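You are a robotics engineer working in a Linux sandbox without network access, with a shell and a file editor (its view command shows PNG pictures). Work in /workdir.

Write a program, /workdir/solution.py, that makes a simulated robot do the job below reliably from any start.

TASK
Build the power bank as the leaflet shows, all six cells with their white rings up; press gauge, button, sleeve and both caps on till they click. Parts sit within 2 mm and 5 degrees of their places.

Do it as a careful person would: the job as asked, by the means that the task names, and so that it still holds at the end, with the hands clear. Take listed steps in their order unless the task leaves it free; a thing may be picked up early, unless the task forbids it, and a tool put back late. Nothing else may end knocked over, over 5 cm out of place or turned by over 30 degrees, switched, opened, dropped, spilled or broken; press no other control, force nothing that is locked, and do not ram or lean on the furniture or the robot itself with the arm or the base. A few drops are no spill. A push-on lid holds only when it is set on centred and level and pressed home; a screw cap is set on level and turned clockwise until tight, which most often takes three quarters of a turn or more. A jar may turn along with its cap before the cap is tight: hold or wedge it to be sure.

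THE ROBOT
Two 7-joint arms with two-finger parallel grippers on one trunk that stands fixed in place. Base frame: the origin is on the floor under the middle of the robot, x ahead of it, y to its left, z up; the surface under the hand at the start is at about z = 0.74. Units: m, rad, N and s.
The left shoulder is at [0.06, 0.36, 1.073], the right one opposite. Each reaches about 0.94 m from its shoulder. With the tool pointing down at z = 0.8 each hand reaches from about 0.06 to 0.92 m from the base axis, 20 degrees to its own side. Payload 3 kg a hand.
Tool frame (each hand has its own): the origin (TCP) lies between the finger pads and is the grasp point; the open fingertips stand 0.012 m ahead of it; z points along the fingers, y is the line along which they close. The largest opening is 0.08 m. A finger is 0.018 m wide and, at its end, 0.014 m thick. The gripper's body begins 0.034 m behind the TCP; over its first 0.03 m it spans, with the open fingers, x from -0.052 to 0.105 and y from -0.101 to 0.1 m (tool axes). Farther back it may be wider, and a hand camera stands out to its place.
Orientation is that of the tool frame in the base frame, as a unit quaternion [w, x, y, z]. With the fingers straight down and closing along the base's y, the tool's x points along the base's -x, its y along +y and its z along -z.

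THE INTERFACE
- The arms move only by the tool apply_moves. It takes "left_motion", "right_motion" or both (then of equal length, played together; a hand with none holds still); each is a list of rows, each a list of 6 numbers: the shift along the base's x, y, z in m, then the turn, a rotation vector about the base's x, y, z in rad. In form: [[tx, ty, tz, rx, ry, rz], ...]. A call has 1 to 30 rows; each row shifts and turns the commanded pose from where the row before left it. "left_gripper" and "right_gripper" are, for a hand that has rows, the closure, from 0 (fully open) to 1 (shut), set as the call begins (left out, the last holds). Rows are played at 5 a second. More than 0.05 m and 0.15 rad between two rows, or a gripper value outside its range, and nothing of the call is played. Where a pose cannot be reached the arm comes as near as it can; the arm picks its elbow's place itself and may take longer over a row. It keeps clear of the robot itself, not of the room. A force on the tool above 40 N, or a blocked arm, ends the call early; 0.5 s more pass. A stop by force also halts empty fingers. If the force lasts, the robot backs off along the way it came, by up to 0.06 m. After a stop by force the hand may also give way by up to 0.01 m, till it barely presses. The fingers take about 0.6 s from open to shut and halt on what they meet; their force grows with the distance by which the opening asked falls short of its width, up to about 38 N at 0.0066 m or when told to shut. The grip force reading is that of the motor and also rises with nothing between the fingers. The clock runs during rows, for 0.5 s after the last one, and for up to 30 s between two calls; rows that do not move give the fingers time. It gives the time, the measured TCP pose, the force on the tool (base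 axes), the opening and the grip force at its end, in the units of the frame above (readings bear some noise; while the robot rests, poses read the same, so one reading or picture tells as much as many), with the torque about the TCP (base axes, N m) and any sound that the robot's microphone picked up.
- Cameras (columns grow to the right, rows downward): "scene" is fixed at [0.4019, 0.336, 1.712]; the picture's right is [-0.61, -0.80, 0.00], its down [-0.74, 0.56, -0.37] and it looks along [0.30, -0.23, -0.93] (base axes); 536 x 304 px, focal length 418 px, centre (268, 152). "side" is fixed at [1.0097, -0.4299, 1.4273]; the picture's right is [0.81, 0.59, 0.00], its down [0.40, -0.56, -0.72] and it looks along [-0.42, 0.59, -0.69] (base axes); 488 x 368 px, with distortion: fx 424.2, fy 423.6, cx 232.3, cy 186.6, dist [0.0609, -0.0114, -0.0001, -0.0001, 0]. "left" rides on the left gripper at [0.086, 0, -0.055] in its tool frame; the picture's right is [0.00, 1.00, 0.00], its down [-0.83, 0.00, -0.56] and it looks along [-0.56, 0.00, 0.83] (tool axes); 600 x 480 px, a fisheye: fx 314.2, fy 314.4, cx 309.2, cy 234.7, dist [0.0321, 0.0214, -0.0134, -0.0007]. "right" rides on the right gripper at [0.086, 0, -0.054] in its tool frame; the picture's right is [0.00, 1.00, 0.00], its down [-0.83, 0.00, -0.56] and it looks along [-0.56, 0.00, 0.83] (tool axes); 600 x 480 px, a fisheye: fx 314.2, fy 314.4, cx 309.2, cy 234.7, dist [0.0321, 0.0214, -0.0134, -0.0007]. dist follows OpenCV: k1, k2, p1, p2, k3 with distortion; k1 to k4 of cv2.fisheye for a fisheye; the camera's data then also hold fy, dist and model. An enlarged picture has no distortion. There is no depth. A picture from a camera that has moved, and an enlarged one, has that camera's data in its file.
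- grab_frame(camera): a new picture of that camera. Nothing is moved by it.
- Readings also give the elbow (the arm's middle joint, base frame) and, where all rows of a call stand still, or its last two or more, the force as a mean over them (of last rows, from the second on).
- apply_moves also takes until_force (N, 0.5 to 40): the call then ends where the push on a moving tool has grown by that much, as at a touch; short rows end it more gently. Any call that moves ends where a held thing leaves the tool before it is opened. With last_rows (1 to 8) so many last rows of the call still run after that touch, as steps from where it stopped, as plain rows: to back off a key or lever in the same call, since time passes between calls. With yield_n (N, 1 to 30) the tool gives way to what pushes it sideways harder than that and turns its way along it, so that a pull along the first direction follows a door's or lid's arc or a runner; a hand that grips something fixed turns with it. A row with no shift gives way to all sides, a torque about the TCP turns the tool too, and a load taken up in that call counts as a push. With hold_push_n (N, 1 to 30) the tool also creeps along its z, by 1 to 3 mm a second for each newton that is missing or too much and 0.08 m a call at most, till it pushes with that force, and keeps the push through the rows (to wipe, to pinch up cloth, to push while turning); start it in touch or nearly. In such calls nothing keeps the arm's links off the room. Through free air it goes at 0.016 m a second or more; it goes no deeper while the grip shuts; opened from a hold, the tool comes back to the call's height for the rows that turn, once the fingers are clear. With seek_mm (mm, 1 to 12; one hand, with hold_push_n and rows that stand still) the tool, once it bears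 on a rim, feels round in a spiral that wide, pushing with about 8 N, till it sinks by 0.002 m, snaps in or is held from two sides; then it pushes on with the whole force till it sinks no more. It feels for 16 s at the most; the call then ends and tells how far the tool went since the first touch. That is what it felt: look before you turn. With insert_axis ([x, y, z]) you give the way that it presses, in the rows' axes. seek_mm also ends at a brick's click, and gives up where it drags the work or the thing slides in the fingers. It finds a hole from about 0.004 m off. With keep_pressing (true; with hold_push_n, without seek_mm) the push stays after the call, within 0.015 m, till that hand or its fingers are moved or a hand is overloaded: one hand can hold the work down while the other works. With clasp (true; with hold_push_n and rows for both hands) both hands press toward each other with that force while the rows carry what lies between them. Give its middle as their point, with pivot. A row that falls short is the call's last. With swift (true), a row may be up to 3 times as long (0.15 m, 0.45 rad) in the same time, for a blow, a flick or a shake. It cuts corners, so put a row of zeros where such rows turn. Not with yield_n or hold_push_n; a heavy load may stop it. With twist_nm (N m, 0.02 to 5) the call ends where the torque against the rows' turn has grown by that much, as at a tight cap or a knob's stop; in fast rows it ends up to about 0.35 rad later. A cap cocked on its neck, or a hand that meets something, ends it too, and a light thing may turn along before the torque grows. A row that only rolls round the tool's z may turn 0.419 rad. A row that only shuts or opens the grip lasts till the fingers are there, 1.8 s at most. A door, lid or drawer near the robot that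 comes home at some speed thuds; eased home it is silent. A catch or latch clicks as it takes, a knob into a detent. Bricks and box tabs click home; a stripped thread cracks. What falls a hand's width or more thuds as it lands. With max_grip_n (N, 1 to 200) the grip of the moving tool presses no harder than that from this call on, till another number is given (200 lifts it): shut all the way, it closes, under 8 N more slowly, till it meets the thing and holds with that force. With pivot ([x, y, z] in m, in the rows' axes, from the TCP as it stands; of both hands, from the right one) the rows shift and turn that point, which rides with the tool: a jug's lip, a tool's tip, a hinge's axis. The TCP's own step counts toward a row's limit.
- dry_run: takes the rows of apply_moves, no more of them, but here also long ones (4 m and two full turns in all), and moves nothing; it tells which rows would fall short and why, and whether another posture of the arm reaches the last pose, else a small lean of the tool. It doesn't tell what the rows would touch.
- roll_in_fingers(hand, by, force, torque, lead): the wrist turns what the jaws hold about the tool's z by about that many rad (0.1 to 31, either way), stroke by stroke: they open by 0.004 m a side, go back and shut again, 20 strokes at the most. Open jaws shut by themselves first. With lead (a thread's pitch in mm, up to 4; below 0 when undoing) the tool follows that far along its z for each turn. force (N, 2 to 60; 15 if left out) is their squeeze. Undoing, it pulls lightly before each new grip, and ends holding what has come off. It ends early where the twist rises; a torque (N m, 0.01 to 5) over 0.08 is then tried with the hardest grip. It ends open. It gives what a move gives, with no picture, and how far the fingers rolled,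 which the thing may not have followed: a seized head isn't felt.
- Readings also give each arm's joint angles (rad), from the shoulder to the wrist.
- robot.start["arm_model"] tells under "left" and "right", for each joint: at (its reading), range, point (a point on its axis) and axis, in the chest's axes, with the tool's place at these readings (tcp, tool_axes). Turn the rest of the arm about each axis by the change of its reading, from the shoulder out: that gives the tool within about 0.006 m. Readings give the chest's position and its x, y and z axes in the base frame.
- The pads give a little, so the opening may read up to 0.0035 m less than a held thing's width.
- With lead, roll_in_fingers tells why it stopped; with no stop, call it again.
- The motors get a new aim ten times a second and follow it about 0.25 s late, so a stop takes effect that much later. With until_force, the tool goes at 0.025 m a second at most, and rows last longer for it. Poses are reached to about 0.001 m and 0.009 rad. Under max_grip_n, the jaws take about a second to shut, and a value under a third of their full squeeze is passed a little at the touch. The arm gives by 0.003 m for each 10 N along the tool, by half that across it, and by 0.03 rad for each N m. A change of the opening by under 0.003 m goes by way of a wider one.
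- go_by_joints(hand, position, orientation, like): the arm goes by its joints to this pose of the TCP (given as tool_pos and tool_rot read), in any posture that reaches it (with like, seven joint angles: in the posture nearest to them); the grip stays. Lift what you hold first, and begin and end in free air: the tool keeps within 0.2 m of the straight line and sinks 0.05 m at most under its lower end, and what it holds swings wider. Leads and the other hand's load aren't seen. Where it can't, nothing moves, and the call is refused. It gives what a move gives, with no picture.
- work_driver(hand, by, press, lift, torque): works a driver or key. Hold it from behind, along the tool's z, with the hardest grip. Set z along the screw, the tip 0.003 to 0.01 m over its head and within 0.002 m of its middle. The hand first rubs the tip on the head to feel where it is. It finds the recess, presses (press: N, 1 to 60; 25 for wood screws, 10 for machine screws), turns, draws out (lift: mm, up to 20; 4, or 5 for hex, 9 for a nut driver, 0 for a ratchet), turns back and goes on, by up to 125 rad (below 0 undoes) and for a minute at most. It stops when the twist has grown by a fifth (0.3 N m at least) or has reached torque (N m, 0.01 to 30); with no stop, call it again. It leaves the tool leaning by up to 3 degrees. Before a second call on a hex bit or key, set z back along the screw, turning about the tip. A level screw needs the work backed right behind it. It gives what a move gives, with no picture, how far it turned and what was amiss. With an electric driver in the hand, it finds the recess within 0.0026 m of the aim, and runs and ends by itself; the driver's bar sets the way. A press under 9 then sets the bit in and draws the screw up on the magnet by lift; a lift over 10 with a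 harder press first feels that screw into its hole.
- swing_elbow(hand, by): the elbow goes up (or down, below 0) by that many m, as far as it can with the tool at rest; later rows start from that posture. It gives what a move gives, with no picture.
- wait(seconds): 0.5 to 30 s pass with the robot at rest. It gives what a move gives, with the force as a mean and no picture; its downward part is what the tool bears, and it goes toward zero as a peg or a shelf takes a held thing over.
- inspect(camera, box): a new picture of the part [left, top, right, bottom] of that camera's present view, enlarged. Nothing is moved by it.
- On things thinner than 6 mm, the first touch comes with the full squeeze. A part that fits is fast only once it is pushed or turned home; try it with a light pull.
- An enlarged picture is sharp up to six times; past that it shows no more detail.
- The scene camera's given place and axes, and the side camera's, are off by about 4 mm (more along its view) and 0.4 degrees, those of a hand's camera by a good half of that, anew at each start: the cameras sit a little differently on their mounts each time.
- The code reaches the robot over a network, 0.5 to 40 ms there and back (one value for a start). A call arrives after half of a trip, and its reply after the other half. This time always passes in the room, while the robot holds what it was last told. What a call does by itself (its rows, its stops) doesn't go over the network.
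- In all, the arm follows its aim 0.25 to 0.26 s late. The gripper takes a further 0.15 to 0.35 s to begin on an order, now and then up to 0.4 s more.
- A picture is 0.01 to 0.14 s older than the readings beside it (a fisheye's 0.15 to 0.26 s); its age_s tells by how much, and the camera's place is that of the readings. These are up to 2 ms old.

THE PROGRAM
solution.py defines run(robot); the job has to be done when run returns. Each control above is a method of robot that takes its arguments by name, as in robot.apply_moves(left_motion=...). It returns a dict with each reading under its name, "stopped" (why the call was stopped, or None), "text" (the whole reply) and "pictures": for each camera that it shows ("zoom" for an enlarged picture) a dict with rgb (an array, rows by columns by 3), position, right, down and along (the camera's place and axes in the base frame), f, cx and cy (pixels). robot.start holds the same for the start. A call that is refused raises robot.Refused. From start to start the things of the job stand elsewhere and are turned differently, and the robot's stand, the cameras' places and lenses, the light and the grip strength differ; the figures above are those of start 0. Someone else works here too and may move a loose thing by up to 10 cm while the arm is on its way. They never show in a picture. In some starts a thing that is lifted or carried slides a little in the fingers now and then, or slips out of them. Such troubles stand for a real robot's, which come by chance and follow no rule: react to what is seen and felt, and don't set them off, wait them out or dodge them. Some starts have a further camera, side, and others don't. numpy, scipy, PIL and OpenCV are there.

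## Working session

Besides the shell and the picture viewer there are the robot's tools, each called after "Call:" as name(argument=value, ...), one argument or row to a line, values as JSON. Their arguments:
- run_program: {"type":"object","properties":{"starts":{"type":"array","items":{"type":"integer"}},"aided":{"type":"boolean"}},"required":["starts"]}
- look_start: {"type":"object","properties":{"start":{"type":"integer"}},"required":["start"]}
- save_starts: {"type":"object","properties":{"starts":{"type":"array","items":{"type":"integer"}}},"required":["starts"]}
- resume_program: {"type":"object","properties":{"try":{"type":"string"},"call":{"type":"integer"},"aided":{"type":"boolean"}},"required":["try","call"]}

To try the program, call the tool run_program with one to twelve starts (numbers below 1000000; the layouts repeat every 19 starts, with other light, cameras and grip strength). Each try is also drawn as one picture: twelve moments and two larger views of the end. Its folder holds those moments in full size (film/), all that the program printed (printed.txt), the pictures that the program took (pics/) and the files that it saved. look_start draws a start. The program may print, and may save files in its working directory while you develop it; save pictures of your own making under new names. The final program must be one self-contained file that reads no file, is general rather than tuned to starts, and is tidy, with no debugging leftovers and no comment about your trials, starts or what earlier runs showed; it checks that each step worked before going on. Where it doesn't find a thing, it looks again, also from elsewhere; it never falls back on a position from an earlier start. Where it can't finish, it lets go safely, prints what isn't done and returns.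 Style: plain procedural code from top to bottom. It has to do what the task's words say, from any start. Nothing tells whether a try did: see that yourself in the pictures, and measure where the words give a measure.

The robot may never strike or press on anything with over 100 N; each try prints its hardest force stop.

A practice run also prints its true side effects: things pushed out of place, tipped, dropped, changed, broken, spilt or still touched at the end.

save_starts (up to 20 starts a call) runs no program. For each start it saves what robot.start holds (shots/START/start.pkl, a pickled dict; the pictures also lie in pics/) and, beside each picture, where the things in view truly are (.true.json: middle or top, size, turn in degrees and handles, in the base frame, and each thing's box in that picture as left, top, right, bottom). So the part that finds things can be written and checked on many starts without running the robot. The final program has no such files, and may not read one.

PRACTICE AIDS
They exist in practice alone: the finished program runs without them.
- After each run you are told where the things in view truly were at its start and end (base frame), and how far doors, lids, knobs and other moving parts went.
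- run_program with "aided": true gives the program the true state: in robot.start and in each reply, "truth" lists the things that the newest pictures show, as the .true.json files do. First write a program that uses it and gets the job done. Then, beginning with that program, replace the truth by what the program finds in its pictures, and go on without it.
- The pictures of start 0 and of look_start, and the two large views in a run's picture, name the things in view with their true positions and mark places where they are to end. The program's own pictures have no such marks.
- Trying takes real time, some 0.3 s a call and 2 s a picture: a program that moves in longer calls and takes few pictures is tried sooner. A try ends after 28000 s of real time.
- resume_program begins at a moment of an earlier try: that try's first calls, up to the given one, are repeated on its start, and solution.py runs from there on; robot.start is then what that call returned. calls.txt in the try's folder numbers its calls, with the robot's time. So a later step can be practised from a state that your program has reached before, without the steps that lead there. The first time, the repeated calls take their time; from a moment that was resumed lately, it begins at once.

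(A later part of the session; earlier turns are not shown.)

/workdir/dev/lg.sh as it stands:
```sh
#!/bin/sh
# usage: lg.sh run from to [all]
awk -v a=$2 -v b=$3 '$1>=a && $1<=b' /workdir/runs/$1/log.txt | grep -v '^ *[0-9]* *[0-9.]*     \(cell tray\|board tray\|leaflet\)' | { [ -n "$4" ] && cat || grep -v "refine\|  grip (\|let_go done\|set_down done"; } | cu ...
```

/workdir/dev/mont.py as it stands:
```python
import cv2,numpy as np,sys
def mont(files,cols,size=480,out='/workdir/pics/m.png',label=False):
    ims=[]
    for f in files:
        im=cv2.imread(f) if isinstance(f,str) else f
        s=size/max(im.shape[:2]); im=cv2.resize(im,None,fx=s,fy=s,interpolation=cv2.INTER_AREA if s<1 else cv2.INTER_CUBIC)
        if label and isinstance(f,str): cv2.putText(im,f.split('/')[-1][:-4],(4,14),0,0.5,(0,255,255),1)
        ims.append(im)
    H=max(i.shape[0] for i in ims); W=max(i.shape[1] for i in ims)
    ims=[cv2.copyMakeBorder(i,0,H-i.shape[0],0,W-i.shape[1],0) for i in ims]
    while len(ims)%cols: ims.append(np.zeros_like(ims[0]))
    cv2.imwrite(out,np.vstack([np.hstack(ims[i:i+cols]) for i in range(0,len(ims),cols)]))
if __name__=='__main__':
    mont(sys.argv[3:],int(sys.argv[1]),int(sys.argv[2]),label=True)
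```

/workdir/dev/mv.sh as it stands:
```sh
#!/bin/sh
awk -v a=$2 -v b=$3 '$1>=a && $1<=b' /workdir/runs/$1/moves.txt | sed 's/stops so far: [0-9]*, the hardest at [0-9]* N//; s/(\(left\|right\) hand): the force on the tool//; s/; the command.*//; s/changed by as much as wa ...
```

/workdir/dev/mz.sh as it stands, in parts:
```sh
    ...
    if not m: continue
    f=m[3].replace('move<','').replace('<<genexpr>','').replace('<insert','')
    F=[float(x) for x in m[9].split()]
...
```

```bash
cd /workdir && grep -B1 "TROUBLE in aim.*slid" runs/03[0-3]*/log.txt | grep grip | cut -c1-130; W=140 dev/mv.sh 033_start103 110 117;  W=140 dev/mv.sh 033_start103 516 524; W=140 dev/mv.sh 033_start103 598 605;  W=140 dev/mv.sh 033_start103 682 690; grep -E "yellow \(" runs/033_start103/log.txt | grep -v refine | cut -c1-150
```

```text
runs/031_start76/log.txt- 260  378.7     grip (-1.30 -0.32 72.36) yaw -179.99 tilt 0.36
runs/032_start92/log.txt- 266  389.4     grip (0.17 0.00 64.02) yaw -179.98 tilt 0.21
runs/033_start104/log.txt- 818 1076.4     grip (-1.86 0.56 30.00) yaw -89.81 tilt 2.36
runs/033_start109/log.txt- 210  257.8     grip (-1.44 0.62 72.94) yaw 179.99 tilt 0.66
runs/033_start109/log.txt- 343  443.0     grip (2.48 1.21 73.28) yaw 0.00 tilt 1.15
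runs/033_start95/log.txt- 186  238.7     grip (0.20 -0.02 23.20) yaw -90.03 tilt 0.53
runs/033_start96/log.txt- 349  459.2     grip (0.22 -0.43 69.67) yaw -0.01 tilt 0.36
runs/033_start99/log.txt- 191  238.6     grip (0.63 0.58 70.74) yaw -0.01 tilt 0.66
runs/033_start99/log.txt- 349  461.2     grip (-3.82 -0.03 64.46) yaw -179.96 tilt 0.51
 110  139.5 l lower<take 8 (690.20 -1.60 757.40) yaw -29.91 tilt 0.00 F [-0.3  0.8  0.1] gap 55.8/0 q0.5 stopped in row 6  F
 111  142.4 l take 8 (690.20 -1.60 757.50) yaw -29.91 tilt 0.00 F [ 0.4 -0.2  0.8] gap 42.9/19 q0.5 
 112  143.9 l move<take 5 (690.90 -2.70 769.70) yaw -29.91 tilt 0.00 F [-0.2  1.   0.1] gap 42.9/19 q0.5 
 113  145.1 l move<travel<go_over<aim 3 (690.30 -1.70 786.80) yaw -29.91 tilt 0.00 F [-0.7  0.  -0.4] gap 42.9/19 q0.5 
 114  148.7 l move<travel<go_over<aim 15 (660.60 -100.50 878.90) yaw -0.11 tilt 0.16 F [-0.4  0.9  0.3] gap 42.9/19 q0.7 
 117  150.5 l move<travel<aim<insert 9 (631.50 -101.90 794.70) yaw 0.34 tilt 0.36 F [ 0.  -0.4 -1. ] gap 22.1/0 q0.7 stopped in row 6 (left 
 516  671.9 l move<travel<take 7 (621.90 40.10 777.60) yaw 1.95 tilt 0.32 F [-0.8 -0.3 -0.2] gap 55.8/0 q0.6 
 518  673.5 l move<take 5 (623.80 40.00 769.90) yaw 1.95 tilt 0.32 F [ 0.3 -0.1 -0.2] gap 55.8/0 q0.6 
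 519  674.7 l move<take 3 (623.80 39.80 767.90) yaw 1.95 tilt 0.32 F [ 0.1  0.  -0.1] gap 55.8/0 q0.6 
 520  676.8 l lower<take 8 (624.50 40.60 765.20) yaw 1.95 tilt 0.32 F [ 0.4  0.5 -0.1] gap 55.8/0 q0.6 
 521  679.7 l take 8 (625.30 39.50 765.40) yaw 2.29 tilt 0.32 F [-0.8 -0.4 -0.2] gap 42.3/18 q0.6 
 522  681.2 l move<take 5 (624.00 40.00 777.20) yaw 2.29 tilt 0.32 F [-0.1  0.1  0.3] gap 42.3/18 q0.6 
 523  682.4 l move<travel<go_over<aim 3 (623.50 40.40 799.40) yaw 2.29 tilt 0.32 F [-1.1  0.2 -0.8] gap 42.3/19 q0.6 
 524  684.9 l move<travel<go_over<aim 19 (648.30 -60.50 850.10) yaw -0.34 tilt 0.49 F [-0.9 -0.8  0.4] gap 0.1/0 q0.7 stopped in row 10 (lef
 599  780.5 l move<take 5 (715.90 19.30 761.10) yaw 59.75 tilt 0.26 F [0.2 0.3 0.1] gap 55.1/0 q1.0 
 600  781.6 l move<take 3 (716.60 19.10 758.30) yaw 59.75 tilt 0.26 F [-0.1  0.9 -1. ] gap 55.1/0 q1.0 
 601  783.0 l lower<take 8 (716.00 19.40 757.50) yaw 59.75 tilt 0.26 F [-0.1  0.7  1. ] gap 55.1/0 q1.0 stopped in row 4  F
 602  785.9 l take 8 (716.10 20.40 757.30) yaw 60.00 tilt 0.26 F [ 1.  -0.1 -0.3] gap 42.4/16 q1.0 
 603  787.4 l move<take 5 (715.90 19.80 769.50) yaw 60.00 tilt 0.26 F [ 0.2  0.3 -0.1] gap 42.4/16 q1.0 
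 604  788.6 l move<travel<go_over<aim 3 (717.00 19.70 787.00) yaw 60.00 tilt 0.11 F [ 0.3 -0.6  0.2] gap 42.4/16 q1.0 
 605  793.2 l move<travel<go_over<aim 18 (657.30 -105.60 940.90) yaw -0.80 tilt 0.57 F [-0.1 -0.2 -0.5] gap 23.4/0 q1.1 stopped in row 18 (l
 683  902.6 r move<take 5 (710.40 -105.30 769.40) yaw 165.99 tilt 0.26 F [0.6 0.4 1.4] gap 54.8/0 q0.6 
 684  903.8 r move<take 3 (710.80 -104.40 766.80) yaw 165.99 tilt 0.16 F [-0.4  0.5 -0.8] gap 54.8/0 q0.6 
 685  905.7 r lower<take 8 (710.80 -104.20 764.80) yaw 165.99 tilt 0.16 F [-0.2  0.2 -0.4] gap 54.8/0 q0.6 stopped in row 7  F
 686  909.0 r take 8 (710.80 -104.20 764.80) yaw 165.99 tilt 0.16 F [-0.4 -0.1  0.5] gap 42.5/16 q0.6 
 687  910.5 r move<take 5 (710.10 -104.40 776.80) yaw 165.99 tilt 0.16 F [0.2 0.3 0. ] gap 42.5/16 q0.6 
 688  911.7 r move<travel<go_over<aim 3 (710.90 -104.70 789.00) yaw 165.99 tilt 0.16 F [0.1 0.  0.4] gap 42.5/16 q0.6 
 689  914.2 r move<travel<go_over<aim 30 (694.60 -107.00 845.20) yaw 108.80 tilt 0.26 F [-0.3  0.8 -0.6] gap 19.1/0 q0.5 stopped in row 10 (
 690  915.4 r move<travel<go_home<clear_hands 3 (694.60 -106.80 861.50) yaw 108.71 tilt 0.34 F [1.6 0.8 0.4] gap 0.0/13 q0.5 
  45   45.4     yellow (623.38 40.83 758.27) yaw 92.13 tilt 0.93 1.09
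 160  199.8     yellow (623.86 40.79 758.65) yaw 92.11 tilt 1.33 0.97
 513  669.7 EXAMINE yellow (623.60 40.16 754.01) yaw 92.00 tilt 0.00 err [ 0.6  0.2 -0.4] yaw 0.0 T0 flat  0.1s
 522  681.2 TAKE yellow (622.55 39.90 765.96) yaw 92.29 tilt 0.25 err [-0.4 -0.1 -0.4] yaw 0.3 T1 flat  0.1s
 524  684.9   AIM yellow (646.74 -60.42 838.88) yaw 89.66 tilt 0.60 err [ 10.7 -44.4  86.5] yaw -2.3 T21 flat  0.0s
 524  684.9 INSERT yellow (646.74 -60.42 838.88) yaw 89.66 tilt 0.60 err [ 10.7 -44.4  86.5] yaw -2.3 T21 flat  0.0s
 565  730.1     yellow (635.96 -16.24 753.41) yaw 91.81 tilt 19.29 0.82
 569  742.7 EXAMINE yellow (635.11 -17.75 753.07) yaw 91.96 tilt 20.38 err [-0.9 -1.5  0.6] yaw -0.0 T21   0.1s
 581  757.4 TAKE yellow (633.74 -16.43 766.39) yaw 91.38 tilt 14.35 err [-0.2 -1.3  1. ] yaw 0.4 T14   0.2s
 594  776.7 EXAMINE yellow (716.41 19.46 745.02) yaw 149.76 tilt 0.00 err [ 0.4  0.5 -0.4] yaw -0.2 T0 flat  0.0s
 603  787.4 TAKE yellow (715.51 19.04 757.29) yaw 150.00 tilt 0.23 err [-0.5  0.  -0.1] yaw 0.0 T0 flat  0.1s
 605  793.2   AIM yellow (656.42 -105.47 928.69) yaw 89.20 tilt 0.58 err [-53.6  -0.5 176.3] yaw 13.2 T180 flat  0.0s
 605  793.2 INSERT yellow (656.42 -105.47 928.69) yaw 89.20 tilt 0.58 err [-53.6  -0.5 176.3] yaw 13.2 T180 flat  0.1s
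 649  848.2     yellow (709.79 -104.44 752.94) yaw 75.91 tilt 0.78 0.53
 678  897.1 EXAMINE yellow (709.96 -104.66 752.74) yaw 76.07 tilt 0.68 err [-0.   0.3  0.3] yaw 0.1 T180   0.2s
 687  910.5 TAKE yellow (709.59 -104.24 764.83) yaw 75.99 tilt 0.20 err [-0.4 -0.2  0.4] yaw -0.0 T180   0.2s
 689  914.2   AIM yellow (694.43 -106.42 833.23) yaw 18.81 tilt 0.50 err [ 8.4  5.6 80.8] yaw 10.8 T180   0.1s
 689  914.2 INSERT yellow (694.43 -106.42 833.23) yaw 18.81 tilt 0.50 err [ 8.4  5.6 80.8] yaw 10.8 T180   0.1s
 730  964.3     yellow (685.71 -111.92 753.84) yaw 8.40 tilt 1.04 0.48
 735  981.3   EXAMINE yellow (685.69 -111.75 752.87) yaw 8.44 tilt 0.00 err [-0.3  0.3  0.5] yaw 0.4 T180 flat  0.2s
 779 1033.5     yellow (685.59 -111.85 752.87) yaw 8.37 tilt 0.44 0.46
 783 1048.8   EXAMINE yellow (685.63 -111.63 753.17) yaw 8.44 tilt 0.82 err [-0.4  0.4  0.8] yaw 0.4 T180   0.2s
 825 1098.7     yellow (685.64 -111.56 753.05) yaw 8.49 tilt 1.05 0.51
 830 1117.0   EXAMINE yellow (685.76 -111.89 753.21) yaw 8.50 tilt 0.70 err [-0.2  0.1  0.8] yaw 0.5 T180   0.2s
 874 1169.7     yellow (685.73 -111.77 752.93) yaw 8.39 tilt 0.55 0.52
 880 1189.1   EXAMINE yellow (685.68 -111.76 753.15) yaw 8.50 tilt 0.00 err [-0.3  0.2  0.8] yaw 0.5 T180 flat  0.2s
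```

```bash
cd /workdir && W=175 dev/lg.sh 033_start101 46 181 all | grep -v "^  4[5-9]" | grep -v "refine foot \[[0-9, ]*\] \(NEAR\|LEVEL\)" | head -90
```

```text
  53   65.4   refine foot [53] STEADY s=0.67 n=356 (758.14 145.15 740.06) yaw 66.97 tilt 0.10
  59   72.3     refine foot [59]  s=0.55 n=296 (758.32 145.46 752.64) yaw 66.76 tilt 0.61
  59   72.3     refine foot [59] SLID s=0.55 n=296 (758.34 145.45 752.63) yaw 66.80 tilt 0.63
  59   72.3   grip (0.77 -0.03 18.93) yaw -89.79 tilt 7.04
  59   72.3 TAKE foot (758.32 145.46 752.64) yaw 66.76 tilt 0.61 err [ 0.3 -0.6  0.6] yaw -0.2 T1 flat  0.2s
  63   78.8     refine foot [63]  s=0.57 n=296 (660.48 -88.56 765.02) yaw -0.04 tilt 0.17
  63   78.8     refine foot [63] SLID s=0.57 n=296 (660.48 -88.60 765.00) yaw -0.04 tilt 0.17
  63   78.8   grip (0.80 -0.00 18.92) yaw -89.86 tilt 7.08
  68   86.7   let_go done 
  68   86.7 set_down done 
  71   89.8 EXAMINE foot (661.87 -89.21 744.99) yaw 0.03 tilt 0.00 err [-0.1  0.8 -0. ] yaw 0.0 T0 flat  0.1s
  71   89.8 >> The foot is in place.
  71   89.8 ==== STEP 1 green real 111
  71   89.8 PLAN green : green left seat cost 0.5 from (785.84 255.06 754.01) yaw 90.08 tilt 0.00 to (661.87 -89.21 747.99) yaw 0.03 tilt 0.00 w 44 m 0.006 tool (785.84 255.06
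  75   95.6   refine green [75] NEAR s=0.97 n=313 (785.67 254.94 752.86) yaw 90.08 tilt 0.47
  75   95.6   refine green [75] LEVEL s=0.97 n=313 (785.50 254.95 753.99) yaw 90.08 tilt 0.01
  75   95.6 EXAMINE green (785.50 254.95 753.99) yaw 90.08 tilt 0.01 err [ 0.5 -0.1 -0.1] yaw 0.1 T0 flat  0.1s
  75   95.6 PLAN green : green left seat cost 0.5 from (785.50 254.95 753.99) yaw 90.08 tilt 0.01 to (661.87 -89.21 747.99) yaw 0.03 tilt 0.00 w 44 m 0.006 tool (785.51 254.95
  79   97.7   refine green [75, 79] NEAR s=0.81 n=627 (785.59 254.95 753.85) yaw 90.10 tilt 0.08
  79   97.7   refine green [75, 79] LEVEL s=0.76 n=627 (785.53 254.96 754.00) yaw 90.08 tilt 0.00
  79   97.7   refine green [79] STEADY s=0.84 n=314 (785.67 254.94 753.88) yaw 90.11 tilt 0.03
  87  110.2 TAKE green (785.47 254.52 766.68) yaw 90.23 tilt 0.12 err [ 0.5 -0.5 -0.4] yaw 0.2 T0 flat  0.1s
  91  118.7       refine green [91]  s=0.57 n=278 (661.20 -139.88 871.04) yaw 0.12 tilt 0.31
  91  118.7       refine green [91] SLID s=0.57 n=279 (661.20 -139.91 871.02) yaw 0.13 tilt 0.32
  91  118.7     grip (-1.36 -0.01 10.06) yaw -90.16 tilt 0.39
  96  123.8       refine green [96]  s=0.50 n=278 (662.09 -87.88 761.88) yaw 0.13 tilt 0.16
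  96  123.8       refine green [96] SLID s=0.51 n=279 (662.09 -87.88 761.88) yaw 0.12 tilt 0.16
  96  123.8     grip (-1.41 -0.01 10.09) yaw -90.16 tilt 0.43
  96  123.8     refine foot [96] STEADY s=0.48 n=124 (662.06 -88.73 745.02) yaw -0.09 tilt 0.02
  96  123.8   AIM green (662.09 -87.88 761.88) yaw 0.13 tilt 0.16 err [ 0.1  0.1 -0.2] yaw 0.1 T0 flat  0.3s
  99  128.5   let_go done 
 103  131.6     refine foot+green [100, 103]  s=0.52 n=1325 (661.84 -87.47 745.03) yaw 0.01 tilt 0.02
 103  131.6     refine green [100, 103] STEADY s=0.25 n=565 (661.84 -87.34 748.05) yaw 0.25 tilt 0.02
 103  131.6     refine green [100, 103] ASKEW s=0.69 n=602 (662.15 -86.76 752.31) yaw -0.28 tilt 5.59
 103  131.6   SITS_RIGHT green (662.15 -86.76 752.31) yaw -0.28 tilt 5.59 err [0.2 1.2 0.3] yaw -0.3 T5 flat False 0.2s
 128  165.4   square_up done 
 131  167.3     refine foot+green [129, 131]  s=0.34 n=1223 (662.58 -87.07 745.02) yaw -0.26 tilt 0.02
 131  167.3     refine green [129, 131] STEADY s=0.28 n=455 (662.26 -86.91 748.02) yaw -0.00 tilt 0.03
 131  167.3     refine green [129, 131] ASKEW s=0.58 n=555 (662.80 -86.72 751.80) yaw -0.25 tilt 5.47
 131  167.3   SITS_RIGHT green (662.80 -86.72 751.80) yaw -0.25 tilt 5.47 err [ 0.8  1.2 -0.3] yaw -0.3 T5 flat False 0.2s
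 168  213.9   square_up done 
 171  215.9     refine foot+green [169, 171]  s=0.33 n=1223 (662.23 -87.11 745.02) yaw 0.17 tilt 0.02
 171  215.9     refine green [169, 171] STEADY s=0.22 n=483 (662.25 -86.98 748.05) yaw 0.10 tilt 0.01
 171  215.9     refine green [169, 171] ASKEW s=0.52 n=560 (662.90 -86.79 752.14) yaw -0.21 tilt 5.40
 171  215.9   SITS_RIGHT green (662.90 -86.79 752.14) yaw -0.21 tilt 5.40 err [0.9 1.1 0.1] yaw -0.2 T5 flat False 0.2s
 171  215.9   TROUBLE in insert the green doesn't sit right
 171  215.9 INSERT green (662.90 -86.79 752.14) yaw -0.21 tilt 5.40 err [0.9 1.1 0.1] yaw -0.2 T5 flat  1.3s
 171  215.9 >> Trouble with the green: the green doesn't sit right.
 173  224.0 clear_hands done 
 173  224.0 ==== STEP 1 green real 190
 173  224.0 NO PLAN green 1.2s
 175  229.2     refine green [175] NEAR s=0.96 n=284 (662.10 -87.22 751.59) yaw -0.36 tilt 5.89
 175  229.2     refine green [175] LEVEL s=0.00 n=0 (662.10 -87.32 744.99) yaw -0.36 tilt 0.00
 175  229.2   EXAMINE green (662.10 -87.22 751.59) yaw -0.36 tilt 5.89 err [ 0.1  0.7 -0.5] yaw -0.4 T5   0.0s
 175  229.2 examine_anyhow done 
 175  229.2 PLAN green : green left stage cost 4.1 from (662.10 -87.22 753.09) yaw -0.36 tilt 5.89 to (726.75 41.25 745.00) yaw 60.00 tilt 0.00 w 44 m 0.003 tool (662.34 -62.6
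 180  238.6   refine green [180] NEAR s=0.98 n=309 (662.16 -87.08 751.39) yaw -0.23 tilt 5.23
 180  238.6   refine green [180] LEVEL s=0.00 n=0 (662.16 -87.17 744.99) yaw -0.23 tilt 0.00
 180  238.6 EXAMINE green (662.16 -87.08 751.39) yaw -0.23 tilt 5.23 err [ 0.2  0.8 -0.7] yaw -0.2 T5   0.0s
 180  238.6 NO PLAN green 0.2s
 180  238.6 >> Trouble with the green: there is no way to take the green.
 181  243.7 clear_hands done 
```

```bash
cd /workdir && W=140 dev/mv.sh 033_start101 96 171 | grep -v "settle" | sed 's/<insert//; s/ q[0-9.]* / /'; ls runs/033_start101/v | head -40 | tr '\n' ' '
```

```text
  97  125.3 l move 4 (661.80 -87.60 767.80) yaw -90.49 tilt 0.51 F [-0.1  0.5 -0.3] gap 42.6/20 
  98  127.2 l let_go 5 (661.80 -87.60 767.80) yaw -90.49 tilt 0.51 F [ 0.6  0.1 -0.2] gap 56.6/0 
  99  128.5 l move<let_go 4 (661.90 -87.40 782.00) yaw -90.49 tilt 0.51 F [-0.3  0.5 -0.8] gap 56.6/0 
 101  129.7 l move<travel<go_over<sits_right 3 (662.20 -87.60 785.80) yaw -90.49 tilt 0.51 F [-0.1  0.1 -0.9] gap 56.6/0 
 102  131.6 l move<travel<go_over<sits_right 7 (661.60 -141.20 881.40) yaw -90.49 tilt 0.51 F [0.5 0.3 0.7] gap 56.6/0 
 104  133.8 l move<travel<square_up 7 (662.00 -87.60 778.60) yaw -90.16 tilt 0.16 F [ 0.6 -1.   0.1] gap 53.9/0 
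 105  135.3 l move<square_up 5 (662.10 -87.70 767.50) yaw -90.00 tilt 0.16 F [0.4 0.6 1.1] gap 53.9/0 
 112  142.8 l square_up 5 (662.00 -87.70 767.50) yaw -90.00 tilt 0.16 F [-0.5 -0.4 -0.1] gap 42.4/0 
 113  144.7 l square_up 5 (662.00 -87.70 767.50) yaw -90.00 tilt 0.16 F [ 0.7  0.2 -0.4] gap 53.4/0 
 114  146.0 l move<square_up 4 (662.40 -87.30 783.50) yaw -90.00 tilt 0.41 F [ 0.2 -0.1 -0.4] gap 53.4/0 
 115  150.2 l move<travel<square_up 18 (662.40 -87.30 779.60) yaw 180.00 tilt 0.32 F [ 0.1 -0.4  0.3] gap 74.3/0 
 116  151.7 l move<square_up 5 (661.90 -88.50 768.70) yaw 180.00 tilt 0.32 F [-1.  -1.3  0.6] gap 74.3/0 
 126  162.1 l square_up 5 (661.60 -87.40 767.40) yaw 180.00 tilt 0.34 F [0.  0.5 0.5] gap 63.7/0 
 127  164.0 l square_up 5 (661.60 -87.40 767.40) yaw 180.00 tilt 0.34 F [ 0.2 -0.4  0.3] gap 74.4/0 
 128  165.4 l move<square_up 4 (661.40 -87.60 783.10) yaw 180.00 tilt 0.26 F [ 1.  -0.9 -0.3] gap 74.4/0 
 130  167.3 l move<travel<go_over<sits_right 7 (610.70 -85.40 876.00) yaw 180.00 tilt 0.26 F [-0.1  0.1  0.3] gap 74.4/0 
 132  171.7 l move<travel<square_up 18 (662.50 -86.80 779.60) yaw -90.32 tilt 0.00 F [ 0.2 -0.5  0. ] gap 53.8/0 
 133  173.2 l move<square_up 5 (661.90 -86.50 768.70) yaw -90.32 tilt 0.00 F [-0.1 -1.   0.6] gap 53.8/0 
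 148  188.0 l square_up 5 (662.80 -87.10 767.90) yaw -90.32 tilt 0.00 F [ 0.5  0.4 -0.4] gap 42.7/0 
 149  190.0 l square_up 5 (662.80 -87.10 767.90) yaw -90.32 tilt 0.00 F [-0.1  0.   0.2] gap 53.3/0 
 150  191.3 l move<square_up 4 (662.10 -87.10 782.20) yaw -90.32 tilt 0.00 F [0.  0.2 0.3] gap 53.3/0 
 151  195.4 l move<travel<square_up 18 (662.30 -86.30 779.70) yaw 179.89 tilt 0.46 F [0.2 0.  0. ] gap 74.5/0 
 152  196.9 l move<square_up 5 (662.60 -87.50 768.40) yaw 179.89 tilt 0.11 F [ 0.4 -0.4  0.3] gap 74.5/0 
 166  210.9 l square_up 5 (662.60 -87.10 767.60) yaw 179.77 tilt 0.41 F [ 1.  -0.4 -0.3] gap 63.6/0 
 167  212.6 l square_up 5 (662.60 -87.20 767.60) yaw 179.77 tilt 0.41 F [-0.2  0.7 -0.1] gap 74.8/0 
 168  213.9 l move<square_up 4 (662.30 -86.50 782.00) yaw 179.77 tilt 0.23 F [ 0.5 -0.4 -0.2] gap 74.8/0 
 170  215.9 l move<travel<go_over<sits_right 7 (611.70 -86.50 876.20) yaw 179.77 tilt 0.23 F [-0.5  0.8  0.1] gap 74.8/0 
0002_examine_foot.jpg 0003_examine_foot.jpg 0005_examine_foot.jpg 0006_examine_foot.jpg 0049_examine_foot.jpg 0053_take_foot.jpg 0059_take_foot.jpg 0063_examine_foot.jpg 0071_examine_foot.jpg 0075_examine_green.jpg 0079_take_green.jpg 0091_aim_green.jpg 0092_aim_green.jpg 0096_aim_green.jpg 0100_sits_right_green.jpg 0103_sits_right_green.jpg 0129_sits_right_green.jpg 0131_sits_right_green.jpg 0169_sits_right_green.jpg 0171_sits_right_green.jpg 0175_examine_green.jpg 0180_examine_green.jpg 0224_examine_green.jpg 0268_examine_green.jpg 0314_examine_green.jpg 0360_examine_green.jpg 0364_take_green.jpg 0416_examine_green.jpg 
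```

```bash
cd /workdir && r=runs/033_start101/v; grep -n "refine foot \[92\]" runs/033_start101/log.txt | cut -c1-150; python3 dev/mont.py 3 520 $r/0092_aim_green.jpg $r/0096_aim_green.jpg $r/0100_sits_right_green.jpg $r/0103_sits_right_green.jpg $r/0171_sits_right_green.jpg $r/0175_examine_green.jpg; sed -n 1,75p src/p2_shapes.py
```

```text
63:  92  118.7     refine foot [92] LEVEL s=0.81 n=383 (662.01 -88.87 745.00) yaw 0.02 tilt 0.01
# ---------------------------------------------------------------- the shapes of the parts

def slab(width, length, radius, bottom, top, colour, at=(0, 0)):
    """A prism with rounded corners. One without a colour is cut out of those before it."""
    return (*at, width, length, radius, bottom, top, colour)


def disc(diameter, bottom, top, colour, at=(0, 0)):
    return slab(diameter, diameter, diameter / 2, bottom, top, colour, at)


CELL_PLACES = grid([-10.5, 10.5], [-21.0, 0.0, 21.0])
PIN_PLACES = grid([0.0], [-10.5, 10.5])
POCKET_PLACES = grid([-92.0, -30.0], [-60.0, -2.0, 56.0])
SWITCH_PLACE, PORT_PLACE = (0, -23), (0, 23)

SLABS = {
    "foot": [slab(52.2, 73.2, 6, 0, 4, "black"), slab(48, 69, 4, 4, 10, "black"), slab(44.7, 65.7, 2.3, 3, 10, None)],
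    "green": [slab(44, 65, 2.2, 0, 1.6, "green")] + [disc(10, 1.6, 1.9, "metal", at) for at in CELL_PLACES],
    "grey": [slab(44, 65, 2.2, 0, 11.6, "grey")] + [disc(18.9, 1.6, 11.6, None, at) for at in CELL_PLACES]
            + [disc(12, 0, 1.6, None, at) for at in CELL_PLACES],
    "cell": [disc(14, 0, 0.6, "metal"), disc(18.3, 0.6, 64.1, "purple"), disc(14, 64.1, 64.6, "white"),
             disc(7.8, 64.6, 64.9, "metal")],
    "red": [slab(44, 65, 2.2, 0, 9.6, "red")] + [disc(18.8, 0, 8, None, at) for at in CELL_PLACES]
           + [disc(12, 8, 9.6, None, at) for at in CELL_PLACES] + [disc(2.9, 9.6, 15.2, "red", at) for at in PIN_PLACES],
    "yellow": [slab(43, 64, 2.2, 0, 1.1, "yellow")] + [slab(8, 54, 0, 1.1, 1.2, "metal", (x, 0)) for x in (-10.5, 10.5)]
              + [disc(3.8, 0, 1.1, None, at) for at in PIN_PLACES],
    "blue": [slab(43, 64, 2.2, 0, 1.6, "blue"), slab(29.2, 15.2, 0, 1.6, 3.6, "black"), slab(26.7, 12.7, 0, 1.6, 3.6, None),
             slab(15.4, 8, 0, 1.6, 12.7, "metal", PORT_PLACE), slab(12.8, 5.4, 0, 1.6, 12.7, None, PORT_PLACE),
             slab(6, 6, 0, 1.6, 4.6, "metal", SWITCH_PLACE), disc(3.4, 4.6, 6.2, "black", SWITCH_PLACE),
             slab(7, 7, 0, 1.6, 5.1, "black", (-14, -23))] + [disc(3.8, 0, 1.6, None, at) for at in PIN_PLACES],
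    "gauge": [slab(26, 12, 0.5, 0, 10, "white"), slab(25, 11, 0, 9.8, 10, "black")]
             + [slab(3.6, 5, 0, 9.8, 10, "metal", (x, 0)) for x in (-8.1, -2.7, 2.7, 8.1)],
    "button": [disc(10.3, 0.2, 3.8, "orange"), disc(10, 3.8, 9.8, "orange"), disc(8.7, 9.8, 10.6, "orange")],
    "sleeve": [slab(52.3, 73.3, 6.2, 0, 80, "teal"), slab(48.75, 69.85, 3.8, 0, 80, None)],
    "top cap": [slab(48, 69, 4, 0, 4, "black"), slab(52.2, 73.2, 6, 4, 8, "black"), disc(11.4, 0, 8, None, SWITCH_PLACE),
                slab(27.4, 13.4, 1, 0, 8, None), slab(16.7, 9.3, 1, 0, 8, None, PORT_PLACE)],
    "dust cap": [slab(12, 4.8, 0.5, 0, 6.5, "white"), slab(19, 12, 2.7, 6.5, 9, "white"),
                 slab(12, 4, 1.3, 9, 17.2, "white")],
    "cell tray": [slab(260, 230, 6, 0, 5, "white"), slab(52, 31.5, 1, 5, 14, "pink", (75, -75))]
                 + [slab(25, 25, 4, 5, 18, "white", at) for at in POCKET_PLACES]
                 + [slab(19.2, 19.2, 1, 5, 18, None, at) for at in POCKET_PLACES],
    "board tray": [slab(260, 230, 6, 0, 5, "white"), slab(52, 31.5, 1, 5, 14, "pink", (-75, 75)),
                   slab(52, 31.5, 1, 5, 14, "pink", (-75, -2)), slab(11.6, 19, 1, 5, 15, "pink", (71, -88)),
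                   slab(5.7, 13, 0, 5, 15, None, (71, -88))],
    "leaflet": [slab(420, 300, 0, 0, 4, "white")],
}
COLOURS = ["air", "black", "grey", "white", "metal", "table", "green", "purple", "red", "yellow", "blue", "orange",
           "teal", "pink"]
SHAPES = {}
FINGER_EDGES = [[(8.85, 9.37, -5.82), (8.73, 9.34, 8.08)], [(8.85, 1, -5.82), (8.85, 8, -5.82)],
                [(-8.54, 1, -5.97), (-8.54, 8, -5.97)], [(8.85, 7.95, -6.21), (-8.75, 7.81, -6.37)],
                [(8.31, 1, 9.67), (8.31, 9, 9.67)]]


def outline(piece, spacing):
    """Points round a slab, with the outward normal at each."""
    x, y, width, length, radius = piece[:5]
    corners = np.array([(1, 1), (-1, 1), (-1, -1), (1, -1)]) * [width / 2 - radius, length / 2 - radius]
    points, normals = [], []
    for quarter in range(4):
        count = int(round(radius * np.pi / 2 / spacing + (0.5 if radius > 1 else 0)))
        angles = (quarter + (np.arange(count) + 0.5) / max(count, 1)) * np.pi / 2
        side = corners[(quarter + 1) % 4] - corners[quarter]
        steps = int(round(norm(side) / spacing))
        angles = np.r_[angles, np.full(steps, (quarter + 1) * np.pi / 2)]
        along = np.r_[np.zeros(count), (np.arange(steps) + 0.5) / max(steps, 1)]
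        normals.append(np.c_[np.cos(angles), np.sin(angles)])
        points.append(corners[quarter] + radius * normals[-1] + along[:, None] * side)
    return np.vstack(points) + [x, y], np.vstack(normals)


def stuff(shape, points):
    """The number of the colour of what lies at these points of a shape's own frame; 0 for air."""
    layers = shape["layers"]
```

View /workdir/pics/m.png

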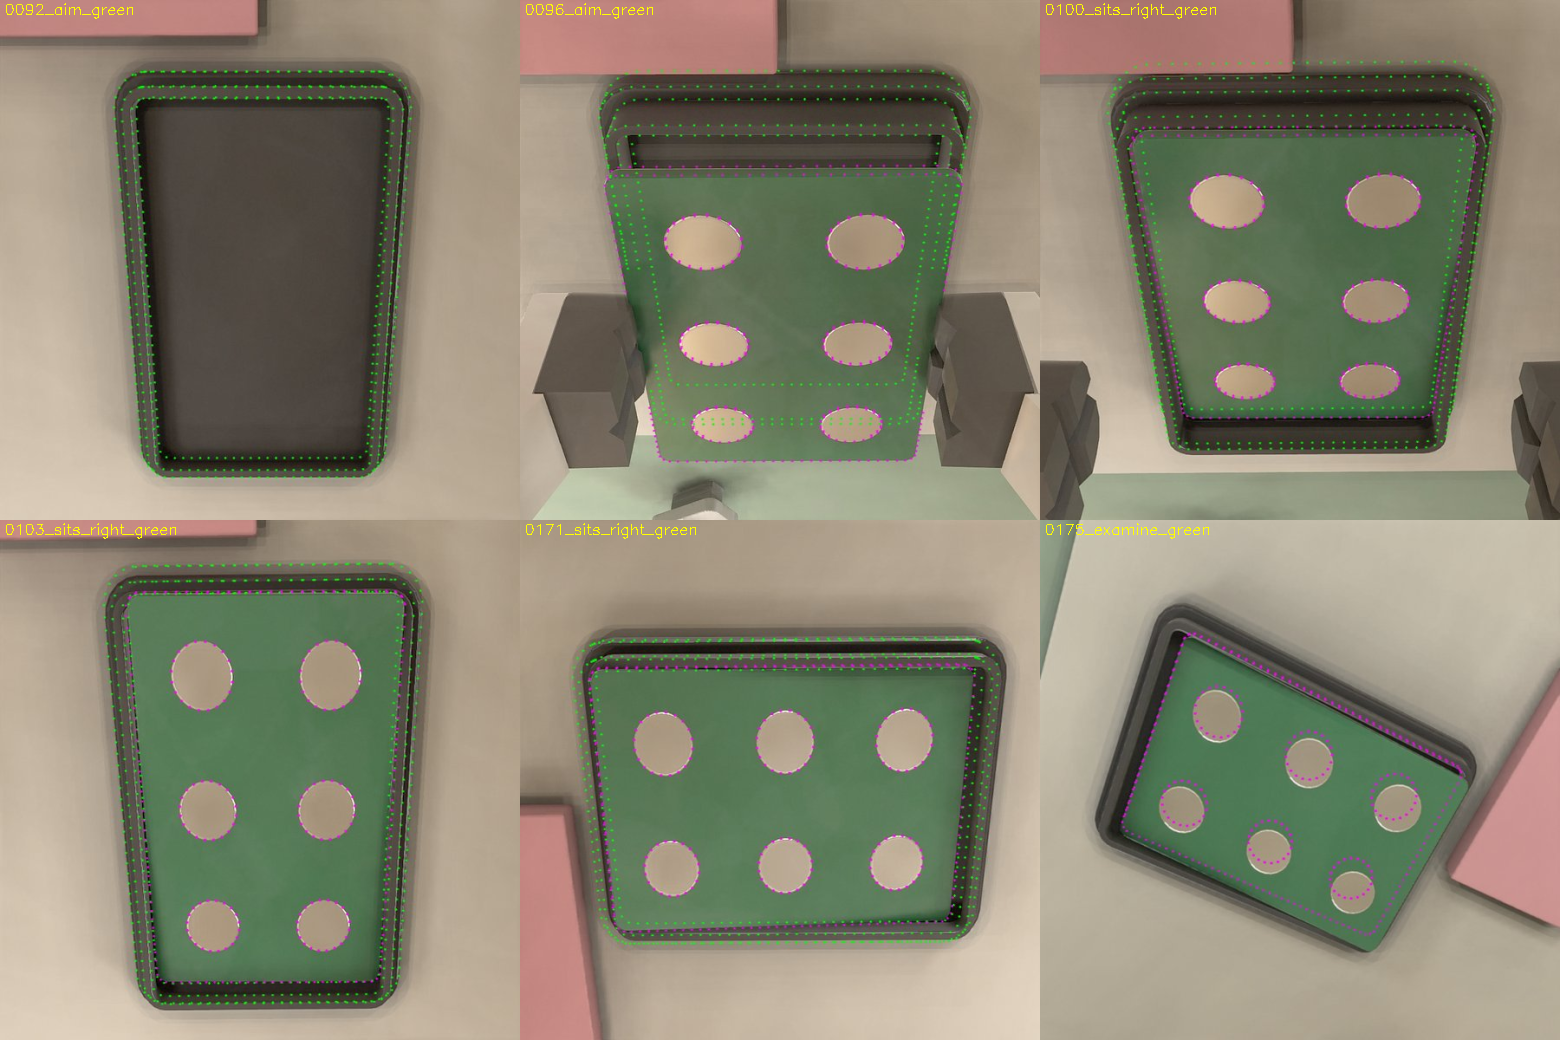

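```bash
cd /workdir && W=175 dev/lg.sh 033_start99 640 732 all | grep -v "refine gauge" | tail -52; W=140 dev/mv.sh 033_start99 660 714 | grep -v "settle\|travel" | sed 's/<insert//; s/ q[0-9.]* / /; s/<genexpr>//'; ls runs/033_start99/v | grep button | tr '\n' ' '
```

```text
 657  887.5   refine button [657] LEVEL s=0.70 n=314 (604.43 45.95 744.81) yaw -108.93 tilt 0.00
 657  887.5 EXAMINE button (604.43 45.95 744.81) yaw -108.93 tilt 0.00 err [-0.6 -0.1  0.1] yaw -89.9 T0 flat  0.1s
 657  887.5 PLAN button : button right seat cost -0.1 from (604.43 45.95 744.81) yaw -108.93 tilt 0.00 to (744.37 -74.25 824.51) yaw 134.65 tilt 0.06 w 10 m 0.006 tool (604.43
 661  889.6   refine button [657, 661] NEAR s=0.61 n=663 (604.45 45.73 745.56) yaw -108.35 tilt 1.42
 661  889.6   refine button [657, 661] LEVEL s=0.56 n=620 (605.08 46.50 744.80) yaw -108.35 tilt 0.00
 661  889.6   refine button [661] STEADY s=0.70 n=307 (604.97 46.51 744.80) yaw -108.35 tilt 0.02
 667  897.8 TAKE button (605.39 46.48 757.30) yaw -138.31 tilt 0.02 err [ 0.4  0.5 -1.4] yaw 61.7 T0 flat  0.1s
 670  903.9       refine button [670]  s=0.46 n=134 (763.61 -98.08 933.72) yaw 134.63 tilt 0.42
 670  903.9       refine button [670] SLID s=0.57 n=124 (763.47 -97.89 933.80) yaw 134.64 tilt 0.91
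 670  903.9     grip (-1.57 -0.02 14.45) yaw -180.00 tilt 0.35
 671  903.9     refine foot+green+grey+cell+cell+cell [671] LEVEL s=0.68 n=1113 (728.16 -58.06 745.36) yaw 44.69 tilt 0.07
 675  908.8       refine button [675]  s=0.48 n=134 (744.03 -74.41 834.00) yaw 134.60 tilt 0.41
 675  908.8       refine button [675] SLID s=0.56 n=128 (743.74 -74.05 834.12) yaw 134.52 tilt 4.03
 675  908.8     grip (-1.70 -0.03 14.59) yaw -180.00 tilt 0.38
 675  908.8     refine blue [675] STEADY s=0.52 n=287 (728.10 -57.57 819.67) yaw 44.62 tilt 0.08
 675  908.8   AIM button (744.03 -74.41 834.00) yaw 134.60 tilt 0.41 err [ 2.1 -1.4 -0.7] yaw 61.6 T0 flat  0.3s
 687  921.9   feel_in done True
 690  927.2   let_go done 
 697  940.6   press_home done 0.8323
 700  942.4     refine foot+green+grey+cell+cell+cell [698, 700]  s=0.29 n=2907 (727.31 -57.81 745.31) yaw 44.81 tilt 0.06
 700  942.4     refine button [698, 700] STEADY s=0.07 n=675 (742.51 -74.02 824.45) yaw 134.74 tilt 0.08
 700  942.4     refine button [698, 700] ASKEW s=0.12 n=674 (740.50 -71.84 828.73) yaw 134.84 tilt 4.77
 700  942.4   SITS_RIGHT button (743.17 -74.07 824.46) yaw 134.74 tilt 0.08 err [  1.2 -10.1   3.8] yaw -48.3 T90 flat False 0.5s
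 704  951.4   press_home done 0.832
 707  953.2     refine foot+green+grey+cell+cell+cell [705, 707]  s=0.35 n=2975 (727.46 -57.82 745.31) yaw 44.78 tilt 0.07
 707  953.2     refine button [705, 707] STEADY s=0.06 n=676 (742.53 -73.99 824.46) yaw 134.71 tilt 0.09
 707  953.2     refine button [705, 707] ASKEW s=0.12 n=675 (740.91 -71.00 826.68) yaw 134.72 tilt 5.44
 707  953.2   SITS_RIGHT button (743.32 -74.08 824.46) yaw 134.70 tilt 0.09 err [  1.3 -10.1   3.8] yaw -48.3 T90 flat False 0.4s
 711  961.9   press_home done 0.8319
 714  963.7     refine foot+green+grey+cell+cell+cell [712, 714]  s=0.40 n=2960 (727.35 -57.68 745.31) yaw 44.82 tilt 0.07
 714  963.7     refine button [712, 714] STEADY s=0.06 n=676 (743.08 -73.65 824.45) yaw 134.75 tilt 0.10
 714  963.7     refine button [712, 714] ASKEW s=0.09 n=675 (741.62 -71.17 826.14) yaw 134.89 tilt 4.31
 714  963.7   SITS_RIGHT button (743.23 -73.93 824.46) yaw 134.75 tilt 0.10 err [ 1.2 -9.9  3.8] yaw -48.3 T90 flat False 0.4s
 714  963.7   TROUBLE in insert the button doesn't sit right
 714  963.7 INSERT button (743.23 -73.93 824.46) yaw 134.75 tilt 0.10 err [ 1.2 -9.9  3.8] yaw -48.3 T90 flat  2.0s
 714  963.7 >> Trouble with the button: the button doesn't sit right.
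 716  969.6   unwind done 
 716  969.6 clear_hands done 
 716  969.6 ==== STEP 13 button real 895
 716  969.6 PLAN button : button right seat cost -0.1 from (743.23 -73.93 824.46) yaw 134.75 tilt 0.10 to (743.23 -73.93 824.46) yaw 134.75 tilt 0.10 w 10 m 0.006 tool (743.26
 721  974.8   refine button [721] NEAR s=0.31 n=340 (744.09 -69.54 825.06) yaw 129.35 tilt 8.42
 721  974.8   refine button [721] LEVEL s=0.32 n=304 (742.97 -64.64 819.62) yaw 132.41 tilt 0.00
 723  978.4   refine button [721, 723] LOOSE s=0.37 n=579 (738.73 -62.58 819.62) yaw 112.65 tilt 37.06
 723  978.4   choose button (738.26 -64.37 822.55) yaw 114.59 tilt 63.98
 723  978.4   refine button [721, 723] LOOSE s=0.34 n=603 (735.87 -63.84 825.51) yaw 112.06 tilt 59.28
 723  978.4 EXAMINE button (735.87 -63.84 825.51) yaw 112.06 tilt 59.28 err [-1.6  0.4  2.2] yaw -70.9 T90   0.3s
 723  978.4 PLAN button : button right stage cost 4.2 from (735.87 -63.84 827.01) yaw -177.50 tilt 59.28 to (612.75 93.75 744.82) yaw 150.00 tilt 0.00 w 10 m 0.003 tool (745.5
 728  986.6   refine button [721, 723, 728] NEAR s=0.33 n=925 (737.09 -63.22 823.51) yaw -174.77 tilt 58.41
 728  986.6   refine button [728] NEAR s=0.51 n=309 (735.04 -66.32 822.17) yaw -158.94 tilt 59.65
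 730  990.0   TROUBLE in take the right arm was stopped: stopped in row 3 (right hand): the force on the tool changed by as much as was asked; the commanded pose now lies on t
 730  990.0 TAKE button (735.04 -66.32 822.17) yaw -158.94 tilt 59.65 err [-3.8 -0.4 -1.2] yaw 18.1 T90   0.1s
 730  990.0 >> Trouble with the button: the right arm was stopped: stopped in row 3 (right hand): the force on the tool changed by as much as was asked; the commanded pose now
 662  891.2 r move<take 5 (605.00 46.00 770.30) yaw 41.69 tilt 0.36 F [-0.7 -0.5  0.9] gap 22.0/0 
 663  892.5 r move<take 4 (605.30 46.10 761.00) yaw 41.69 tilt 0.36 F [ 0.8 -0.4  1.1] gap 22.0/0 
 666  896.3 r take 5 (604.90 46.20 759.80) yaw 41.69 tilt 0.36 F [ 0.8  0.5 -0.6] gap 9.1/37 
 667  897.8 r move<take 5 (605.20 46.30 772.30) yaw 41.69 tilt 0.36 F [ 0.3 -0.3 -0.6] gap 9.1/37 
 674  908.8 r move<aim< 3 (742.70 -73.40 848.20) yaw -45.39 tilt 0.70 F [ 0.6 -0.4  0.8] gap 9.1/37 
 676  910.1 r feel_in< 3 (742.00 -72.80 844.70) yaw -45.39 tilt 0.70 F [-0.4 -0.2  0.2] gap 9.1/37 
 677  912.8 r lower<feel_in< 12 (743.90 -72.10 840.70) yaw -45.39 tilt 0.70 F [-0.5  0.6  1.6] gap 9.1/36 stopped in ro
 678  913.7 r bear_down<feel_in< 2 (743.90 -72.10 840.50) yaw -45.39 tilt 0.58 F [-0.6  0.   1.9] gap 9.1/37 
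 679  914.6 r bear_down<feel_in< 2 (743.70 -72.10 840.40) yaw -45.39 tilt 0.58 F [0.7 0.1 3.2] gap 9.1/37 
 680  915.5 r bear_down<feel_in< 2 (744.00 -72.00 840.30) yaw -45.39 tilt 0.58 F [ 0.1 -0.7  3.6] gap 9.1/37 
 681  916.4 r bear_down<feel_in< 2 (744.50 -71.70 840.10) yaw -45.39 tilt 0.57 F [-0.9  0.4  5.8] gap 9.1/37 
 682  917.3 r bear_down<feel_in< 2 (743.80 -72.10 840.10) yaw -45.39 tilt 0.57 F [0.3 0.1 5.5] gap 9.1/37 
 683  918.2 r bear_down<feel_in< 2 (743.60 -71.80 839.90) yaw -45.39 tilt 0.57 F [ 0.8 -0.2  7.6] gap 9.1/37 
 684  919.2 r bear_down<feel_in< 2 (743.80 -72.20 839.90) yaw -45.39 tilt 0.57 F [ 0.3 -0.3  7.3] gap 9.1/37 
 685  920.1 r bear_down<feel_in< 2 (744.50 -71.80 839.90) yaw -45.39 tilt 0.47 F [-0.6 -0.7  8.2] gap 9.1/37 
 686  921.0 r bear_down<feel_in< 2 (744.30 -71.90 839.90) yaw -45.39 tilt 0.47 F [-0.6  0.8  9. ] gap 9.1/37 
 687  921.9 r bear_down<feel_in< 2 (744.10 -72.00 839.70) yaw -45.39 tilt 0.47 F [-0.4 -0.2 10.8] gap 9.1/36 
 688  924.8 r let_go 5 (744.00 -72.10 840.60) yaw -45.39 tilt 0.47 F [ 0.5 -0.5 -0.3] gap 21.9/0 
 689  926.1 r move<let_go 4 (744.10 -72.30 851.60) yaw -45.39 tilt 0.47 F [ 0.9  0.8 -0.6] gap 21.9/0 
 690  927.2 r move<let_go 3 (743.70 -72.40 857.50) yaw -45.39 tilt 0.47 F [-0.2 -0.9  0. ] gap 21.9/0 
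 693  934.4 r press_home 5 (743.80 -73.40 858.80) yaw 44.52 tilt 0.32 F [-0.3  1.4  0.7] gap 0.0/29 
 694  937.3 r lower<press_home 12 (742.90 -72.50 844.30) yaw 44.52 tilt 0.32 F [0.7 0.  0.2] gap 0.0/28 
 695  938.2 r bear_down<press_home 2 (743.60 -73.70 844.30) yaw 44.52 tilt 0.32 F [0.5 0.3 0.1] gap 0.0/28 
 696  939.1 r bear_down<press_home 2 (743.50 -73.80 843.00) yaw 44.52 tilt 0.32 F [-0.2  0.3 -0.3] gap 0.0/28 
 697  940.6 r move<press_home 5 (744.40 -73.40 866.60) yaw 45.03 tilt 0.11 F [ 0.1  0.8 -0.2] gap 0.0/28 
 702  947.0 r press_home 5 (743.80 -74.10 858.70) yaw 45.03 tilt 0.26 F [ 0.3 -0.3 -0.6] gap 0.0/29 
 703  949.9 r lower<press_home 12 (742.50 -74.20 844.00) yaw 45.03 tilt 0.26 F [-0.1  0.5 -0.2] gap 0.0/29 
 704  951.4 r move<press_home 5 (742.20 -74.30 866.90) yaw 44.52 tilt 0.26 F [0.4 0.3 0.4] gap 0.0/28 
 709  957.5 r press_home 5 (743.50 -74.80 859.70) yaw 44.52 tilt 0.16 F [ 0.2  1.3 -0.8] gap 0.1/28 
 710  960.4 r lower<press_home 12 (743.40 -74.50 843.90) yaw 44.52 tilt 0.16 F [0.5 0.  0.9] gap 0.1/28 
 711  961.9 r move<press_home 5 (742.30 -74.30 866.40) yaw 44.52 tilt 0.16 F [0.4 0.1 0.4] gap 0.1/29 
0633_examine_button.jpg 0637_take_button.jpg 0647_examine_button.jpg 0657_examine_button.jpg 0661_take_button.jpg 0670_aim_button.jpg 0671_aim_button.jpg 0675_aim_button.jpg 0698_sits_right_button.jpg 0700_sits_right_button.jpg 0705_sits_right_button.jpg 0707_sits_right_button.jpg 0712_sits_right_button.jpg 0714_sits_right_button.jpg 0721_examine_button.jpg 0723_examine_button.jpg 0728_take_button.jpg 0777_examine_button.jpg 0779_examine_button.jpg 0783_take_button.jpg 0833_examine_button.jpg 0836_examine_button.jpg 0882_examine_button.jpg 0884_examine_button.jpg 0934_examine_button.jpg 0936_examine_button.jpg 0982_examine_button.jpg 0984_examine_button.jpg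 0988_take_button.jpg 0998_examine_button.jpg 1009_examine_button.jpg 1011_examine_button.jpg 
```

```bash
cd /workdir && r=runs/033_start99/v; python3 dev/mont.py 4 400 $r/0657_examine_button.jpg $r/0661_take_button.jpg $r/0670_aim_button.jpg $r/0675_aim_button.jpg $r/0698_sits_right_button.jpg $r/0723_examine_button.jpg $r/0779_examine_button.jpg $r/0836_examine_button.jpg; grep -h "TAKE button\|AIM button" runs/03[123]*/log.txt | sed 's/.*\(TAKE\|AIM\).*err/\1/; s/yaw.*//' | tr '\n' ' '
```

```text
TAKE [-1.2  2.2 -0.6]  AIM [ 1.3 -1.4 -0.9]  TAKE [ 0.3  0.3 -1.7]  AIM [-0.2 -1.5 -0.8]  TAKE [ 1.1  0.8 -0.2]  AIM [ 1.2 -0.  -0.3]  TAKE [ 1.2 -0.1  0.2]  TAKE [-92.5  -9.3   0.1]  TAKE [-0.  -0.1 -1.8]  AIM [ 3.1 -0.7 -1.9]  TAKE [-0.2 -0.1 -0. ]  AIM [ 0.6 -0.7  0.6]  TAKE [-0.7  0.  -0.9]  TAKE [ 0.1 -0.3 -0.2]  AIM [-0.2  2.  -0.8]  TAKE [-0.5 -0.7 -2. ]  AIM [ 2.4 -0.6 -1.1]  TAKE [-0.3  0.4 -0.6]  TAKE [ 0.5 -0.5 -1.7]  AIM [-0.7  0.7 -0.8]  TAKE [ 1.3  1.4 -1. ]  TAKE [ 0.8  0.  -0.1]  AIM [-0.   0.1  0.1]  TAKE [0.  0.2 0.3]  AIM [-0.5 -0.6 -0.3]  TAKE [ 1.9 -0.6 -1.3]  AIM [ 1.4 -0.1 -0.6]  TAKE [ 0.9  0.8 -0.9]  TAKE [ 0.3  1.3 -2. ]  AIM [ 1.8 -0.  -0.4]  TAKE [ 0.6  0.2 -1.3]  AIM [ 1.2  0.3 -1. ]  TAKE [ 1.9 -0.8 -1.2]  AIM [ 2.1 -0.8 -0.7]  TAKE [-0.2 -0.  -0.3]  AIM [ 1.  -0.1 -0.3]  TAKE [ 0.3 -0.  -1.1]  AIM [ 0.5 -0.8  0.1]  TAKE [ 0.1  0.6 -0.9]  AIM [-0.1  1.2 -0.8]  TAKE [ 0.3  0.3 -0. ]  AIM [-0.6  1.1  0.3]  TAKE [ 0.1 -0.3 -0.4]  AIM [-0.5  0.8  0.5]  TAKE [ 1.1 -0.5 -1.3]  AIM [-0.4  2.1 -0.8]  TAKE [ 0.3  0.5 -0.2]  AIM [ 0.7 -0.7 -0.6]  TAKE [-0.7 -0.3 -2.3]  TAKE [ 0.4  0.5 -1.4]  AIM [ 2.1 -1.4 -0.7]  TAKE [-3.8 -0.4 -1.2]  TAKE [-0.1  0.7 -1.1]  TAKE [-2.5  0.9 -1.1]  
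```

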